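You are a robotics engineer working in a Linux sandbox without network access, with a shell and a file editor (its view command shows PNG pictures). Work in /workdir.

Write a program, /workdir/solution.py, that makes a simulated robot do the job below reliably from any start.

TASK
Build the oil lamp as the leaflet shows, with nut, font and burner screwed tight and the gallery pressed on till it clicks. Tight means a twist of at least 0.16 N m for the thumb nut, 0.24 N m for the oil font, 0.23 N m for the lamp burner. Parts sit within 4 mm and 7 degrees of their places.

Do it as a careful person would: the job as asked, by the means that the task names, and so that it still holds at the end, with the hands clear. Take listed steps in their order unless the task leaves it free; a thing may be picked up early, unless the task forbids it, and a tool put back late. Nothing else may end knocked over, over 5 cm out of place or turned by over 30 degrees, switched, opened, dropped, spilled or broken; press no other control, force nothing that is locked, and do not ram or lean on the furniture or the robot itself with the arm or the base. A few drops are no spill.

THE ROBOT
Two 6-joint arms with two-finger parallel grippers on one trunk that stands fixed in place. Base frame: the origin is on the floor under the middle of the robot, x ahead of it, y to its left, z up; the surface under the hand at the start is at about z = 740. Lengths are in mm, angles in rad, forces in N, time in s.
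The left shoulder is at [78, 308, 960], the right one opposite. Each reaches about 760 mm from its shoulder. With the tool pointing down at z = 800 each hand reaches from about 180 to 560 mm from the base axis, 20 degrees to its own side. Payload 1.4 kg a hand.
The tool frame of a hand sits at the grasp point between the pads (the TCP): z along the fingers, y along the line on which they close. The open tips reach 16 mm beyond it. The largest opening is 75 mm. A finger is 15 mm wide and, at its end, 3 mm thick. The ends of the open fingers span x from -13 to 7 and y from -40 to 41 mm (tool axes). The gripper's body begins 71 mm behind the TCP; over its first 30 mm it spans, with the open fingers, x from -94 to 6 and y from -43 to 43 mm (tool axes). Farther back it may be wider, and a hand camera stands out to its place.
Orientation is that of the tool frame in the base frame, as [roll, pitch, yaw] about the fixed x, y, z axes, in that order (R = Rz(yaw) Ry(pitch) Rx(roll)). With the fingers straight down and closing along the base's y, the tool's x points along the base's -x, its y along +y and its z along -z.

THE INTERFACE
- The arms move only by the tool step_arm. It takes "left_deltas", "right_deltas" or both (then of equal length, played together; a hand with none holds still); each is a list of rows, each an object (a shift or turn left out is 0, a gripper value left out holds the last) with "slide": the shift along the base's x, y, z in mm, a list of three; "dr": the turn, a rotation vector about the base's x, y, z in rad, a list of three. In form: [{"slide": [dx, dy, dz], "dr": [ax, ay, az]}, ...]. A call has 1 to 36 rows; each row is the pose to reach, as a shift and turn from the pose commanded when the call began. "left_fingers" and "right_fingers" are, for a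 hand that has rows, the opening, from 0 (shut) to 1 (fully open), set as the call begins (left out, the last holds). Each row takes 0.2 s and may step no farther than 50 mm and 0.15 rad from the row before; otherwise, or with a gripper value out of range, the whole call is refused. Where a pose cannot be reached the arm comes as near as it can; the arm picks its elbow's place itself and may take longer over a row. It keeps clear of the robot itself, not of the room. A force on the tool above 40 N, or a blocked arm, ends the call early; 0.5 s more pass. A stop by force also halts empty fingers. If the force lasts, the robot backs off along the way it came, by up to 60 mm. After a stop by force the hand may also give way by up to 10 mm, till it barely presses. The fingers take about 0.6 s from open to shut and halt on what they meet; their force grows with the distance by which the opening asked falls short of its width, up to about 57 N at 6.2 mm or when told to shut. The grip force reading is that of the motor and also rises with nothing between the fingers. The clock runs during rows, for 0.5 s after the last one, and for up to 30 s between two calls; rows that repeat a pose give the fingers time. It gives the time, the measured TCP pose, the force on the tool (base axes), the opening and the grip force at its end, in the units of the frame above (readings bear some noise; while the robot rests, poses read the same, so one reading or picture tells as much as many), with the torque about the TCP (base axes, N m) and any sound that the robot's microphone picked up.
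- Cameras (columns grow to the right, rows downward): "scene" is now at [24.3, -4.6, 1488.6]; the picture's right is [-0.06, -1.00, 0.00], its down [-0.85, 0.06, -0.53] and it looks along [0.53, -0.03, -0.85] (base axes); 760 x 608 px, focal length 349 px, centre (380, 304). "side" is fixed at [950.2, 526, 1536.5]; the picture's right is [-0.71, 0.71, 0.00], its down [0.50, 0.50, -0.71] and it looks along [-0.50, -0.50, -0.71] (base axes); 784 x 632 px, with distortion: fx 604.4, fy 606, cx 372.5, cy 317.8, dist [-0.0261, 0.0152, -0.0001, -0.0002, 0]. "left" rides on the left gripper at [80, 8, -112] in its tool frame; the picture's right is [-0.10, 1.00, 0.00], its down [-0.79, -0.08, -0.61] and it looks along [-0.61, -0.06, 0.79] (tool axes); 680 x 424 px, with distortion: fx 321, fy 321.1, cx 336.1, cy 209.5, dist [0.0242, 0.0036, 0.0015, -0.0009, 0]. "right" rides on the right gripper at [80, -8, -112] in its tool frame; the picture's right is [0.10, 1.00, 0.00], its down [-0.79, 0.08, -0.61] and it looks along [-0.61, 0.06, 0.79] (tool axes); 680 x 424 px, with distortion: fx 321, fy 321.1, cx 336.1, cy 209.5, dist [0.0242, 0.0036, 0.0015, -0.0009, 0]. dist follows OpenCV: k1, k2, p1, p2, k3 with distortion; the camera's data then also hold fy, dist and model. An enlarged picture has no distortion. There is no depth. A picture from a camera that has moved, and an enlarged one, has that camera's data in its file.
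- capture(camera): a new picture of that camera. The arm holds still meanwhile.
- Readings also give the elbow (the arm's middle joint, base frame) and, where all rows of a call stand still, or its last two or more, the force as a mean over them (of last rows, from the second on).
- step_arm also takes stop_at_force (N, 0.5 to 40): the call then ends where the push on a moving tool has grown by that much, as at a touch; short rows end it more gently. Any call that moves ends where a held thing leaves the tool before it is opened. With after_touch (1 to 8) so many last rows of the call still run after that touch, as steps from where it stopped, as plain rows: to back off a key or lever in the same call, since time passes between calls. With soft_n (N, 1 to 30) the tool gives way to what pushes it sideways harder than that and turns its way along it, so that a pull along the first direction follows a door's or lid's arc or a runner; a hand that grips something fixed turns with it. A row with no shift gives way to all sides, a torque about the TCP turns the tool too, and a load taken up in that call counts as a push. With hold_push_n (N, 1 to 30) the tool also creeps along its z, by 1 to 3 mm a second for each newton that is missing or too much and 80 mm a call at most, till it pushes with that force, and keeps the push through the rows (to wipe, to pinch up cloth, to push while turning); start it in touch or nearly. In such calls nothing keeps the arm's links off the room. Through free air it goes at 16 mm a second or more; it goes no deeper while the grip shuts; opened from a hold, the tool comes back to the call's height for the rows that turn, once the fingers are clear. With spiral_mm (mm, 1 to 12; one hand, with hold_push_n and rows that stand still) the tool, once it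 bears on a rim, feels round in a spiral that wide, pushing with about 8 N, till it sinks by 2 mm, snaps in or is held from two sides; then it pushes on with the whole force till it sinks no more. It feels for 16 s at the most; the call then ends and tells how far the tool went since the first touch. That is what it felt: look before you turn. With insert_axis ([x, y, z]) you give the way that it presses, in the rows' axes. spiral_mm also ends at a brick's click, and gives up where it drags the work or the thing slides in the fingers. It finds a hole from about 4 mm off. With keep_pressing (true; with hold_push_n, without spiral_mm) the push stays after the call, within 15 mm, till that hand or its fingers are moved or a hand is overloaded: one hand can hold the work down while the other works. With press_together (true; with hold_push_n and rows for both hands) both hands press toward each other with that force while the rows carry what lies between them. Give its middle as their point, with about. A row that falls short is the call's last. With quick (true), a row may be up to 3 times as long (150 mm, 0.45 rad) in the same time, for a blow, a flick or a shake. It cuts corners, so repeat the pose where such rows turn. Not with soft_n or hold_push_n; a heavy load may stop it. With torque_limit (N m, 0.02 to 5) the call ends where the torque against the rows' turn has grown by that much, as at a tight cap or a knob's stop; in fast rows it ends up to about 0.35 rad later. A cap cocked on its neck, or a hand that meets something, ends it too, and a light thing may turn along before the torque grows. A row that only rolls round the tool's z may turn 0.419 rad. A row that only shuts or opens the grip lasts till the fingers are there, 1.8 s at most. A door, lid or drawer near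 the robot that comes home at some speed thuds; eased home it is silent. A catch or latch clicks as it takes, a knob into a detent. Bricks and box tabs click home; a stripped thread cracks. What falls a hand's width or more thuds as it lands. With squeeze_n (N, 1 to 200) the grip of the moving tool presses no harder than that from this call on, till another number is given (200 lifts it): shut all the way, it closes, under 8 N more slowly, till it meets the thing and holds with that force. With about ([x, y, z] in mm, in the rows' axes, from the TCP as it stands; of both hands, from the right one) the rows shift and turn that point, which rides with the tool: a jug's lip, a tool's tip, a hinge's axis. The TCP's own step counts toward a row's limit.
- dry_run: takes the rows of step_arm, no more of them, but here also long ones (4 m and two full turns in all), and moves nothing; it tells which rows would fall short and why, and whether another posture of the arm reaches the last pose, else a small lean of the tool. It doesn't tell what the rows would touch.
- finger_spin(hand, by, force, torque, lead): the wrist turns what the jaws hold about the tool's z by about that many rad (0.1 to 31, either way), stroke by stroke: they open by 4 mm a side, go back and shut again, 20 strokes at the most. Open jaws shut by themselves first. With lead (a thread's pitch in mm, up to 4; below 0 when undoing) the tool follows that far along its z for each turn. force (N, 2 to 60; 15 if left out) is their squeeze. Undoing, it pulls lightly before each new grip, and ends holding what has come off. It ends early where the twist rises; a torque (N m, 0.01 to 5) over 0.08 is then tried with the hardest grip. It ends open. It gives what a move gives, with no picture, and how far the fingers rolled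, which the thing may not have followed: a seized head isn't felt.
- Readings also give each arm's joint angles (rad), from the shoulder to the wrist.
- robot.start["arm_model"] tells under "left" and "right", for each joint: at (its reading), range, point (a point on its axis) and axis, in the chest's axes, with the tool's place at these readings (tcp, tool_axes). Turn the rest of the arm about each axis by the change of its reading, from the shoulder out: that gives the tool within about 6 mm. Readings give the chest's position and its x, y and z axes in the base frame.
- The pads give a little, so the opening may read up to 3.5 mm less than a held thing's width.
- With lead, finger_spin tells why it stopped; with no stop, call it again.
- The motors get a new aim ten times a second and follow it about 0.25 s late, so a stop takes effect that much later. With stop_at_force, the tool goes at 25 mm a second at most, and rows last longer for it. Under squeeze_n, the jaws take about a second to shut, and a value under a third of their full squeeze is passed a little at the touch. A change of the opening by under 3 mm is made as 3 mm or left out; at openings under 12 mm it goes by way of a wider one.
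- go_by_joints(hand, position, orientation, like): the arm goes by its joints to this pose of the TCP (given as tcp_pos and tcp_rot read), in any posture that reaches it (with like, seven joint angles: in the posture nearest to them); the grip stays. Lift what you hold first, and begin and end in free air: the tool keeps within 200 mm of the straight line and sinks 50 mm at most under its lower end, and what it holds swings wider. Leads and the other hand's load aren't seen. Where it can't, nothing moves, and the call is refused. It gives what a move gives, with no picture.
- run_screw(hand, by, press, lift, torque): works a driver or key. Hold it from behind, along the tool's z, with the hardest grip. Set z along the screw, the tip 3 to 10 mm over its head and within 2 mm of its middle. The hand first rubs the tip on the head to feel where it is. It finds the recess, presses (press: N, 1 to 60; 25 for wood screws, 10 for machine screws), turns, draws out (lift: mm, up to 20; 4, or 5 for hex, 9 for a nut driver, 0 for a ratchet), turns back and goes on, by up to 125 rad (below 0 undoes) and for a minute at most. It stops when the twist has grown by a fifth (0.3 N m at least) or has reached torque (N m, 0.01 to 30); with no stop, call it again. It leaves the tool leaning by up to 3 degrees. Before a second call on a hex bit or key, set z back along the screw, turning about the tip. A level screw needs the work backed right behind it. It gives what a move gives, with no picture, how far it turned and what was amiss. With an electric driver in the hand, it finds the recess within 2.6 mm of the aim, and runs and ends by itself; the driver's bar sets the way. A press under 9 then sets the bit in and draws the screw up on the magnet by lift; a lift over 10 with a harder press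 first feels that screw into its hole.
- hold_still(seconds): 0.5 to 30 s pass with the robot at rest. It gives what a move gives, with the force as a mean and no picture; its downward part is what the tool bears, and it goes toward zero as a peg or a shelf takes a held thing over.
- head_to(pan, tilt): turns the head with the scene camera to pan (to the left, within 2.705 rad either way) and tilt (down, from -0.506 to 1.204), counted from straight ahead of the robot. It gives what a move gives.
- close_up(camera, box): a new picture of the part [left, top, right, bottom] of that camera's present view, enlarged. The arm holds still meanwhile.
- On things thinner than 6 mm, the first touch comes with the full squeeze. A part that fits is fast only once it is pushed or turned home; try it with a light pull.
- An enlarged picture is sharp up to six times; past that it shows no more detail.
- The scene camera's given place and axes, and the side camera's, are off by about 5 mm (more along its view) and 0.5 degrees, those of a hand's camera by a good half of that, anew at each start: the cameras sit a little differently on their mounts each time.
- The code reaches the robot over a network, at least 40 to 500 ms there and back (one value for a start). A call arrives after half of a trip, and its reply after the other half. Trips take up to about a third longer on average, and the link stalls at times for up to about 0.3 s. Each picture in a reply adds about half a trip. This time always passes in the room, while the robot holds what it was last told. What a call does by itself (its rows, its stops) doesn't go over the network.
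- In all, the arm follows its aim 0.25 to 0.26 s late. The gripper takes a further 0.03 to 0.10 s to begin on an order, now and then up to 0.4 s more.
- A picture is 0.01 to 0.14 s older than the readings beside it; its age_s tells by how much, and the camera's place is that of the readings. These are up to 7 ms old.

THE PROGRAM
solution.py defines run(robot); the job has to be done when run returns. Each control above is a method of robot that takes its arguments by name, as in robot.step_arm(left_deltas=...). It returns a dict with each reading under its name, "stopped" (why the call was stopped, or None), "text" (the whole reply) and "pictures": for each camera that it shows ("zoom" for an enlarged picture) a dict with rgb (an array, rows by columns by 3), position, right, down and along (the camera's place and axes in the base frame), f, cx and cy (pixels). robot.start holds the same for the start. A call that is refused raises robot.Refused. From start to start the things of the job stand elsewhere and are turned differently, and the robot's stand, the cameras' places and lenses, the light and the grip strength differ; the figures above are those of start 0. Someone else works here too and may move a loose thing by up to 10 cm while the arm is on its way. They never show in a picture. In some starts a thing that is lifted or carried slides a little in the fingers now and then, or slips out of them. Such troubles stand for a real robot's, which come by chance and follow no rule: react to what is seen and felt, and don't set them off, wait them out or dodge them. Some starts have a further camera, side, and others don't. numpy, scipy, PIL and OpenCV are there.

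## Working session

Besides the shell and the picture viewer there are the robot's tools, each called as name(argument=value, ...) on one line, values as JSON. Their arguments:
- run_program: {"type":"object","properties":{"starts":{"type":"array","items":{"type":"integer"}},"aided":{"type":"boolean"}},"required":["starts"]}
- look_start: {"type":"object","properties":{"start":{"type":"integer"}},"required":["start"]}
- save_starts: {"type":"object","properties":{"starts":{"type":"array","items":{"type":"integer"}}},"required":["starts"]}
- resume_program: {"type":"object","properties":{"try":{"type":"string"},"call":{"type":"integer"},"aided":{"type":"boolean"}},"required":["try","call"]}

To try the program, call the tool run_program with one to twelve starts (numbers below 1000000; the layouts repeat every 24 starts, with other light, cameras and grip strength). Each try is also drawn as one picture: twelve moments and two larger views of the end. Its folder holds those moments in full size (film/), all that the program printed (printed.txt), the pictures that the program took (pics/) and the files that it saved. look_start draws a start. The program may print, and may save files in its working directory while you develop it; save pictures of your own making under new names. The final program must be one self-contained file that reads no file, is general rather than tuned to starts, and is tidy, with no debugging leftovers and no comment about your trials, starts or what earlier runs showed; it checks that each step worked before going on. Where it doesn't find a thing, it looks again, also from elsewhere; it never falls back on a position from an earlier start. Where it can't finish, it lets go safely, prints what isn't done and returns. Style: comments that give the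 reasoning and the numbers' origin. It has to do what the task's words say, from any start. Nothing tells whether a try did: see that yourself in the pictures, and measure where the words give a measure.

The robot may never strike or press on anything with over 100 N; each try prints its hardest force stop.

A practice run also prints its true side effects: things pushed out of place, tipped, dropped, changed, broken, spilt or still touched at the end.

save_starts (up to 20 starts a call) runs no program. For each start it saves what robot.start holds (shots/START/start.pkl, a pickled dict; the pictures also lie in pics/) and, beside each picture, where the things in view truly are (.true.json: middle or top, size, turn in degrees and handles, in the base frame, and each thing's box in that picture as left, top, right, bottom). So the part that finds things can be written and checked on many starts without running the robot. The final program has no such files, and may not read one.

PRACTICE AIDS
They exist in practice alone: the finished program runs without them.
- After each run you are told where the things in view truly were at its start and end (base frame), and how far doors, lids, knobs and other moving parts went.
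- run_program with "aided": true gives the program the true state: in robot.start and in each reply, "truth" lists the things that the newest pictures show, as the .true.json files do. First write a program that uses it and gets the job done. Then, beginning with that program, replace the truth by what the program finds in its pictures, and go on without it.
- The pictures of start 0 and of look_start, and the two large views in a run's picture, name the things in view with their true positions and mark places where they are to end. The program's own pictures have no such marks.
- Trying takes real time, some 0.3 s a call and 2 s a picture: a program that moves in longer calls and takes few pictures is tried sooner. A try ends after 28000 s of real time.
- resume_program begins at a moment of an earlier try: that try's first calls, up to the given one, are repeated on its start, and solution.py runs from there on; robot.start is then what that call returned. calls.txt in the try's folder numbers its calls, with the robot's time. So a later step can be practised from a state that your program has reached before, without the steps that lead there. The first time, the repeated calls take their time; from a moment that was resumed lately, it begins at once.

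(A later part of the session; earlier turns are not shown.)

run_program(starts=[19,20,21,22,23,40,72])

```text
start 19: the program ran to its end; ended at 1768 s after 1459 calls; force stops 0; side effects: none; picture: runs/033_start19/film.png
truly, at the start (base frame, mm): lamp base middle [582.0, 138.0, 824.0], turned 177.0 degrees; foot dome middle [533.0, 387.0, 750.0], turned -102.0 degrees; black ring middle [389.0, 199.0, 747.0], turned -43.0 degrees; lamp stem middle [457.0, 105.0, 759.0], turned -78.0 degrees; brass ring middle [371.0, 323.0, 746.0], turned 65.0 degrees; glass bead middle [517.0, -65.0, 752.0], turned 85.0 degrees; brass cup middle [428.0, -207.0, 747.0], turned 29.0 degrees; shade holder middle [691.0, -164.0, 753.0], turned 126.0 degrees; round wick middle [584.0, 236.0, 752.0], turned -2.0 degrees; flame spreader middle [399.0, 113.0, 754.0], turned 17.0 degrees; glass chimney middle [720.0, 172.0, 796.0], turned 18.0 degrees; lamp shade middle [752.0, 431.0, 778.0], turned 91.0 degrees; shade crown middle [539.0, -202.0, 749.0], turned -118.0 degrees; thumb nut middle [387.0, 260.0, 746.0], turned -4.0 degrees; oil font middle [494.0, 278.0, 776.0], turned -107.0 degrees; lamp burner middle [400.0, -88.0, 760.0], turned -61.0 degrees
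truly, at the end (base frame, mm): lamp base middle [418.0, 21.0, 824.0], turned 156.0 degrees; foot dome middle [418.0, 21.0, 770.0], turned -147.0 degrees; black ring middle [419.0, 21.0, 787.0], turned -57.0 degrees; lamp stem middle [417.0, 21.0, 813.0], turned -80.0 degrees; brass ring middle [418.0, 21.0, 838.0], turned 31.0 degrees; glass bead middle [418.0, 21.0, 856.0], turned 96.0 degrees; brass cup middle [418.0, 21.0, 875.0], turned 62.0 degrees; shade holder middle [418.0, 20.0, 959.0], turned 32.0 degrees; round wick middle [418.0, 20.0, 986.0], turned -42.0 degrees; flame spreader middle [418.0, 21.0, 999.0], turned 6.0 degrees; glass chimney middle [419.0, 20.0, 1038.0], turned -18.0 degrees; lamp shade middle [419.0, 22.0, 1002.0], turned 41.0 degrees; shade crown middle [419.0, 22.0, 1043.0], turned -88.0 degrees; thumb nut middle [418.0, 21.0, 889.0], turned -50.0 degrees; oil font middle [418.0, 21.0, 932.0], turned -143.0 degrees; lamp burner middle [422.0, 17.0, 979.0], turned -51.0 degrees
The dome is on.
The black ring is on.
The stem is on.
The brass ring is on.
The bead is on.
The cup is on.
The nut is on.
The font is on.
Trouble: the holder is not where it should be.
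The holder is on.
The burner is on.
The wick is on.
The gallery is on.
The spreader is on.
The chimney is on.
The shade is on.
The crown is on.
The lamp is built.

start 20: the program ran to its end; ended at 1583 s after 1233 calls; force stops 0; side effects: none; picture: runs/033_start20/film.png
truly, at the start (base frame, mm): lamp base middle [399.0, 176.0, 824.0], turned 150.0 degrees; foot dome middle [342.0, 444.0, 750.0], turned -25.0 degrees; black ring middle [413.0, -57.0, 747.0], turned 135.0 degrees; lamp stem middle [512.0, 338.0, 759.0], turned 59.0 degrees; brass ring middle [373.0, 376.0, 746.0], turned 15.0 degrees; glass bead middle [285.0, 38.0, 752.0], turned -165.0 degrees; brass cup middle [313.0, -159.0, 747.0], turned 158.0 degrees; shade holder middle [545.0, -191.0, 753.0], turned 66.0 degrees; round wick middle [553.0, 481.0, 752.0], turned -178.0 degrees; flame spreader middle [347.0, -228.0, 754.0], turned 78.0 degrees; glass chimney middle [589.0, 265.0, 796.0], turned -28.0 degrees; lamp shade middle [542.0, 592.0, 778.0], turned -151.0 degrees; shade crown middle [592.0, 93.0, 749.0], turned 15.0 degrees; thumb nut middle [229.0, 299.0, 746.0], turned 172.0 degrees; oil font middle [242.0, 177.0, 776.0], turned 173.0 degrees; lamp burner middle [482.0, -41.0, 760.0], turned 83.0 degrees
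truly, at the end (base frame, mm): lamp base middle [337.0, 4.0, 824.0], turned 115.0 degrees; foot dome middle [336.0, 4.0, 770.0], turned -103.0 degrees; black ring middle [336.0, 4.0, 787.0], turned 154.0 degrees; lamp stem middle [337.0, 4.0, 813.0], turned 3.0 degrees; brass ring middle [337.0, 4.0, 838.0], turned -41.0 degrees; glass bead middle [337.0, 4.0, 856.0], turned -174.0 degrees; brass cup middle [336.0, 4.0, 875.0], turned 170.0 degrees; shade holder middle [336.0, 5.0, 959.0], turned 123.0 degrees; round wick middle [336.0, 4.0, 986.0], turned 113.0 degrees; flame spreader middle [347.0, -228.0, 754.0], turned 78.0 degrees; glass chimney middle [589.0, 265.0, 796.0], turned -28.0 degrees; lamp shade middle [542.0, 592.0, 778.0], turned -151.0 degrees; shade crown middle [592.0, 93.0, 749.0], turned 15.0 degrees; thumb nut middle [337.0, 4.0, 889.0], turned 130.0 degrees; oil font middle [337.0, 4.0, 932.0], turned 152.0 degrees; lamp burner middle [337.0, 10.0, 979.0], turned 83.0 degrees
The dome is on.
The black ring is on.
The stem is on.
The brass ring is on.
The bead is on.
The cup is on.
The nut is on.
The font is on.
The holder is on.
The burner is on.
The wick is on.
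Trouble: no hand can get at the gallery.
Trouble: the right arm finds no way.
Trouble: the right arm finds no way.
Trouble: the right arm finds no way.
Trouble: the right arm finds no way.
Trouble: the right arm finds no way.
Trouble: the right arm finds no way.
Trouble: the right arm finds no way.
Trouble: the right arm finds no way.
Trouble: the right arm finds no way.
Trouble: the right arm finds no way.
Trouble: the right arm finds no way.
Trouble: the right arm finds no way.
Trouble: the right arm finds no way.
Trouble: the right arm finds no way.
Trouble: the right arm finds no way.
Not done: gallery, spreader, chimney, shade, crown.

start 21: the program ran to its end; ended at 2341 s after 1492 calls; force stops 0; side effects: none; picture: runs/033_start21/film.png
truly, at the start (base frame, mm): lamp base middle [535.0, 123.0, 824.0], turned -89.0 degrees; foot dome middle [335.0, 83.0, 750.0], turned 4.0 degrees; black ring middle [414.0, 130.0, 747.0], turned -144.0 degrees; lamp stem middle [664.0, 273.0, 759.0], turned 133.0 degrees; brass ring middle [626.0, 552.0, 746.0], turned -129.0 degrees; glass bead middle [619.0, -164.0, 752.0], turned -86.0 degrees; brass cup middle [348.0, 193.0, 747.0], turned -179.0 degrees; shade holder middle [508.0, -280.0, 753.0], turned -96.0 degrees; round wick middle [565.0, 278.0, 752.0], turned 105.0 degrees; flame spreader middle [515.0, -4.0, 754.0], turned -121.0 degrees; glass chimney middle [377.0, 286.0, 796.0], turned 47.0 degrees; lamp shade middle [469.0, 495.0, 778.0], turned -30.0 degrees; shade crown middle [451.0, -110.0, 749.0], turned -64.0 degrees; thumb nut middle [354.0, 407.0, 746.0], turned 72.0 degrees; oil font middle [713.0, 120.0, 776.0], turned 134.0 degrees; lamp burner middle [339.0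, -306.0, 760.0], turned -36.0 degrees
truly, at the end (base frame, mm): lamp base middle [374.0, 19.0, 824.0], turned -116.0 degrees; foot dome middle [374.0, 19.0, 770.0], turned -11.0 degrees; black ring middle [375.0, 19.0, 787.0], turned -173.0 degrees; lamp stem middle [374.0, 19.0, 813.0], turned 97.0 degrees; brass ring middle [374.0, 19.0, 838.0], turned 139.0 degrees; glass bead middle [374.0, 19.0, 856.0], turned -57.0 degrees; brass cup middle [374.0, 19.0, 875.0], turned 156.0 degrees; shade holder middle [374.0, 20.0, 959.0], turned -82.0 degrees; round wick middle [374.0, 19.0, 986.0], turned 46.0 degrees; flame spreader middle [374.0, 19.0, 999.0], turned -110.0 degrees; glass chimney middle [375.0, 19.0, 1038.0], turned 11.0 degrees; lamp shade middle [374.0, 19.0, 1002.0], turned -101.0 degrees; shade crown middle [374.0, 19.0, 1043.0], turned -34.0 degrees; thumb nut middle [374.0, 19.0, 889.0], turned -9.0 degrees; oil font middle [374.0, 19.0, 932.0], turned 109.0 degrees; lamp burner middle [379.0, 17.0, 979.0], turned -23.0 degrees
The dome is on.
The black ring is on.
The stem is on.
The brass ring is on.
The bead is on.
The cup is on.
The nut is on.
Trouble: the font does not go on.
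The font is on.
The holder is on.
The burner is on.
Trouble: the gallery is no longer where it was.
The wick is on.
The gallery is on.
The spreader is on.
The chimney is on.
The shade is on.
The crown is on.
The lamp is built.

start 22: the program ran to its end; ended at 1824 s after 1327 calls; force stops 0; side effects: none; picture: runs/033_start22/film.png
truly, at the start (base frame, mm): lamp base middle [647.0, 107.0, 824.0], turned 8.0 degrees; foot dome middle [345.0, 420.0, 750.0], turned 118.0 degrees; black ring middle [373.0, -203.0, 747.0], turned -143.0 degrees; lamp stem middle [344.0, 300.0, 759.0], turned 22.0 degrees; brass ring middle [523.0, 410.0, 746.0], turned 85.0 degrees; glass bead middle [466.0, 116.0, 752.0], turned -22.0 degrees; brass cup middle [481.0, 18.0, 747.0], turned 140.0 degrees; shade holder middle [637.0, -241.0, 753.0], turned -164.0 degrees; round wick middle [487.0, 279.0, 752.0], turned 36.0 degrees; flame spreader middle [438.0, -68.0, 754.0], turned 28.0 degrees; glass chimney middle [693.0, 251.0, 796.0], turned -29.0 degrees; lamp shade middle [723.0, 373.0, 778.0], turned -112.0 degrees; shade crown middle [385.0, 107.0, 749.0], turned 5.0 degrees; thumb nut middle [419.0, 390.0, 746.0], turned -142.0 degrees; oil font middle [578.0, 295.0, 776.0], turned -36.0 degrees; lamp burner middle [329.0, -93.0, 760.0], turned 158.0 degrees
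truly, at the end (base frame, mm): lamp base middle [370.0, 39.0, 824.0], turned -12.0 degrees; foot dome middle [370.0, 40.0, 770.0], turned 50.0 degrees; black ring middle [369.0, 39.0, 787.0], turned -111.0 degrees; lamp stem middle [370.0, 39.0, 813.0], turned -12.0 degrees; brass ring middle [370.0, 40.0, 838.0], turned 26.0 degrees; glass bead middle [370.0, 39.0, 856.0], turned -14.0 degrees; brass cup middle [370.0, 39.0, 875.0], turned 152.0 degrees; shade holder middle [369.0, 40.0, 959.0], turned -129.0 degrees; round wick middle [370.0, 39.0, 986.0], turned -10.0 degrees; flame spreader middle [369.0, 40.0, 999.0], turned 36.0 degrees; glass chimney middle [369.0, 39.0, 1038.0], turned -77.0 degrees; lamp shade middle [369.0, 38.0, 1002.0], turned -163.0 degrees; shade crown middle [369.0, 38.0, 1043.0], turned -20.0 degrees; thumb nut middle [370.0, 39.0, 889.0], turned 149.0 degrees; oil font middle [370.0, 39.0, 932.0], turned -81.0 degrees; lamp burner middle [364.0, 41.0, 979.0], turned 165.0 degrees
Trouble: the bead is not where it should be.
The dome is on.
The black ring is on.
The stem is on.
The brass ring is on.
The bead is on.
The cup is on.
The nut is on.
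The font is on.
The holder is on.
The burner is on.
The wick is on.
The gallery is on.
The spreader is on.
The chimney is on.
The shade is on.
The crown is on.
The lamp is built.

start 23: the program ran to its end; ended at 2042 s after 1356 calls; force stops 0; side effects: none; picture: runs/033_start23/film.png
truly, at the start (base frame, mm): lamp base middle [501.0, 180.0, 824.0], turned -49.0 degrees; foot dome middle [249.0, 63.0, 750.0], turned 164.0 degrees; black ring middle [458.0, -253.0, 747.0], turned -143.0 degrees; lamp stem middle [410.0, 337.0, 759.0], turned 71.0 degrees; brass ring middle [242.0, 497.0, 746.0], turned -69.0 degrees; glass bead middle [276.0, 306.0, 752.0], turned -169.0 degrees; brass cup middle [287.0, 214.0, 747.0], turned -151.0 degrees; shade holder middle [540.0, -115.0, 753.0], turned 1.0 degrees; round wick middle [536.0, 590.0, 752.0], turned -114.0 degrees; flame spreader middle [281.0, -92.0, 754.0], turned -96.0 degrees; glass chimney middle [248.0, 410.0, 796.0], turned -113.0 degrees; lamp shade middle [368.0, 542.0, 778.0], turned -35.0 degrees; shade crown middle [601.0, 32.0, 749.0], turned 100.0 degrees; thumb nut middle [553.0, 537.0, 746.0], turned 39.0 degrees; oil font middle [514.0, 365.0, 776.0], turned 84.0 degrees; lamp burner middle [362.0, 14.0, 760.0], turned -13.0 degrees
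truly, at the end (base frame, mm): lamp base middle [331.0, 16.0, 824.0], turned -94.0 degrees; foot dome middle [332.0, 16.0, 770.0], turned -122.0 degrees; black ring middle [332.0, 17.0, 787.0], turned -105.0 degrees; lamp stem middle [332.0, 17.0, 813.0], turned 14.0 degrees; brass ring middle [332.0, 16.0, 838.0], turned -119.0 degrees; glass bead middle [331.0, 17.0, 856.0], turned 164.0 degrees; brass cup middle [332.0, 17.0, 875.0], turned -177.0 degrees; shade holder middle [332.0, 17.0, 959.0], turned 24.0 degrees; round wick middle [331.0, 16.0, 986.0], turned 159.0 degrees; flame spreader middle [331.0, 17.0, 999.0], turned -115.0 degrees; glass chimney middle [332.0, 16.0, 1038.0], turned -152.0 degrees; lamp shade middle [332.0, 15.0, 1002.0], turned -107.0 degrees; shade crown middle [333.0, 15.0, 1043.0], turned 74.0 degrees; thumb nut middle [331.0, 16.0, 889.0], turned -50.0 degrees; oil font middle [331.0, 16.0, 932.0], turned 13.0 degrees; lamp burner middle [337.0, 14.0, 979.0], turned -21.0 degrees
Trouble: the font is no longer where it was.
The dome is on.
The black ring is on.
The stem is on.
The brass ring is on.
The bead is on.
The cup is on.
The nut is on.
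The font is on.
The holder is on.
The burner is on.
The wick is on.
The gallery is on.
The spreader is on.
The chimney is on.
The shade is on.
The crown is on.
The lamp is built.

start 40: the program ran to its end; ended at 1989 s after 1421 calls; force stops 0; side effects: none; picture: runs/033_start40/film.png
truly, at the start (base frame, mm): lamp base middle [633.0, 17.0, 824.0], turned 177.0 degrees; foot dome middle [433.0, 135.0, 750.0], turned 84.0 degrees; black ring middle [422.0, -363.0, 747.0], turned 80.0 degrees; lamp stem middle [429.0, 42.0, 759.0], turned 175.0 degrees; brass ring middle [325.0, 214.0, 746.0], turned -43.0 degrees; glass bead middle [422.0, -70.0, 752.0], turned -157.0 degrees; brass cup middle [361.0, -250.0, 747.0], turned 57.0 degrees; shade holder middle [632.0, -346.0, 753.0], turned 81.0 degrees; round wick middle [738.0, 137.0, 752.0], turned 55.0 degrees; flame spreader middle [565.0, -84.0, 754.0], turned -99.0 degrees; glass chimney middle [494.0, -58.0, 796.0], turned -165.0 degrees; lamp shade middle [505.0, 303.0, 778.0], turned 67.0 degrees; shade crown middle [391.0, -146.0, 749.0], turned -81.0 degrees; thumb nut middle [387.0, 222.0, 746.0], turned -172.0 degrees; oil font middle [565.0, 171.0, 776.0], turned 170.0 degrees; lamp burner middle [325.0, -31.0, 760.0], turned 51.0 degrees
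truly, at the end (base frame, mm): lamp base middle [383.0, 3.0, 824.0], turned 153.0 degrees; foot dome middle [383.0, 3.0, 770.0], turned 68.0 degrees; black ring middle [383.0, 2.0, 787.0], turned 131.0 degrees; lamp stem middle [383.0, 3.0, 813.0], turned 180.0 degrees; brass ring middle [382.0, 3.0, 838.0], turned -47.0 degrees; glass bead middle [382.0, 3.0, 856.0], turned -152.0 degrees; brass cup middle [383.0, 3.0, 875.0], turned 86.0 degrees; shade holder middle [383.0, 3.0, 959.0], turned 127.0 degrees; round wick middle [383.0, 3.0, 986.0], turned 32.0 degrees; flame spreader middle [383.0, 4.0, 999.0], turned -82.0 degrees; glass chimney middle [383.0, 4.0, 1038.0], turned -155.0 degrees; lamp shade middle [383.0, 3.0, 1002.0], turned 27.0 degrees; shade crown middle [382.0, 3.0, 1043.0], turned -65.0 degrees; thumb nut middle [383.0, 3.0, 889.0], turned 146.0 degrees; oil font middle [383.0, 3.0, 932.0], turned 143.0 degrees; lamp burner middle [388.0, 6.0, 979.0], turned 28.0 degrees
The dome is on.
The black ring is on.
The stem is on.
The brass ring is on.
The bead is on.
The cup is on.
The nut is on.
The font is on.
The holder is on.
The burner is on.
The wick is on.
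The gallery is on.
The spreader is on.
The chimney is on.
The shade is on.
The crown is on.
The lamp is built.

start 72: the program ran to its end; ended at 1659 s after 1400 calls; force stops 0; side effects: none; picture: runs/033_start72/film.png
truly, at the start (base frame, mm): lamp base middle [593.0, 67.0, 824.0], turned -72.0 degrees; foot dome middle [484.0, 388.0, 750.0], turned -5.0 degrees; black ring middle [368.0, 57.0, 747.0], turned 159.0 degrees; lamp stem middle [673.0, 360.0, 759.0], turned -79.0 degrees; brass ring middle [289.0, 294.0, 746.0], turned 173.0 degrees; glass bead middle [266.0, 27.0, 752.0], turned 69.0 degrees; brass cup middle [349.0, -230.0, 747.0], turned -121.0 degrees; shade holder middle [561.0, -246.0, 753.0], turned 46.0 degrees; round wick middle [516.0, 305.0, 752.0], turned -45.0 degrees; flame spreader middle [684.0, -103.0, 754.0], turned 172.0 degrees; glass chimney middle [302.0, 386.0, 796.0], turned -102.0 degrees; lamp shade middle [613.0, 248.0, 778.0], turned 103.0 degrees; shade crown middle [320.0, -426.0, 749.0], turned 124.0 degrees; thumb nut middle [378.0, 348.0, 746.0], turned 137.0 degrees; oil font middle [415.0, 194.0, 776.0], turned -20.0 degrees; lamp burner middle [420.0, -327.0, 760.0], turned -121.0 degrees
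truly, at the end (base frame, mm): lamp base middle [384.0, 15.0, 824.0], turned -112.0 degrees; foot dome middle [383.0, 15.0, 770.0], turned -55.0 degrees; black ring middle [383.0, 15.0, 787.0], turned 145.0 degrees; lamp stem middle [383.0, 15.0, 813.0], turned -133.0 degrees; brass ring middle [383.0, 15.0, 838.0], turned 173.0 degrees; glass bead middle [384.0, 15.0, 856.0], turned 81.0 degrees; brass cup middle [383.0, 15.0, 875.0], turned -85.0 degrees; shade holder middle [384.0, 15.0, 959.0], turned -6.0 degrees; round wick middle [384.0, 15.0, 986.0], turned -78.0 degrees; flame spreader middle [384.0, 15.0, 999.0], turned -162.0 degrees; glass chimney middle [385.0, 15.0, 1038.0], turned 175.0 degrees; lamp shade middle [385.0, 15.0, 1002.0], turned 61.0 degrees; shade crown middle [386.0, 16.0, 1043.0], turned -141.0 degrees; thumb nut middle [384.0, 15.0, 889.0], turned 63.0 degrees; oil font middle [384.0, 15.0, 932.0], turned -52.0 degrees; lamp burner middle [383.0, 9.0, 979.0], turned -99.0 degrees
The dome is on.
The black ring is on.
The stem is on.
The brass ring is on.
The bead is on.
The cup is on.
The nut is on.
The font is on.
The holder is on.
The burner is on.
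The wick is on.
The gallery is on.
The spreader is on.
The chimney is on.
The shade is on.
Trouble: the right arm stopped: stopped in row 7 (right hand): the held thing left the tool; the commanded pose is now the measured one.
The crown is on.
The lamp is built.
```

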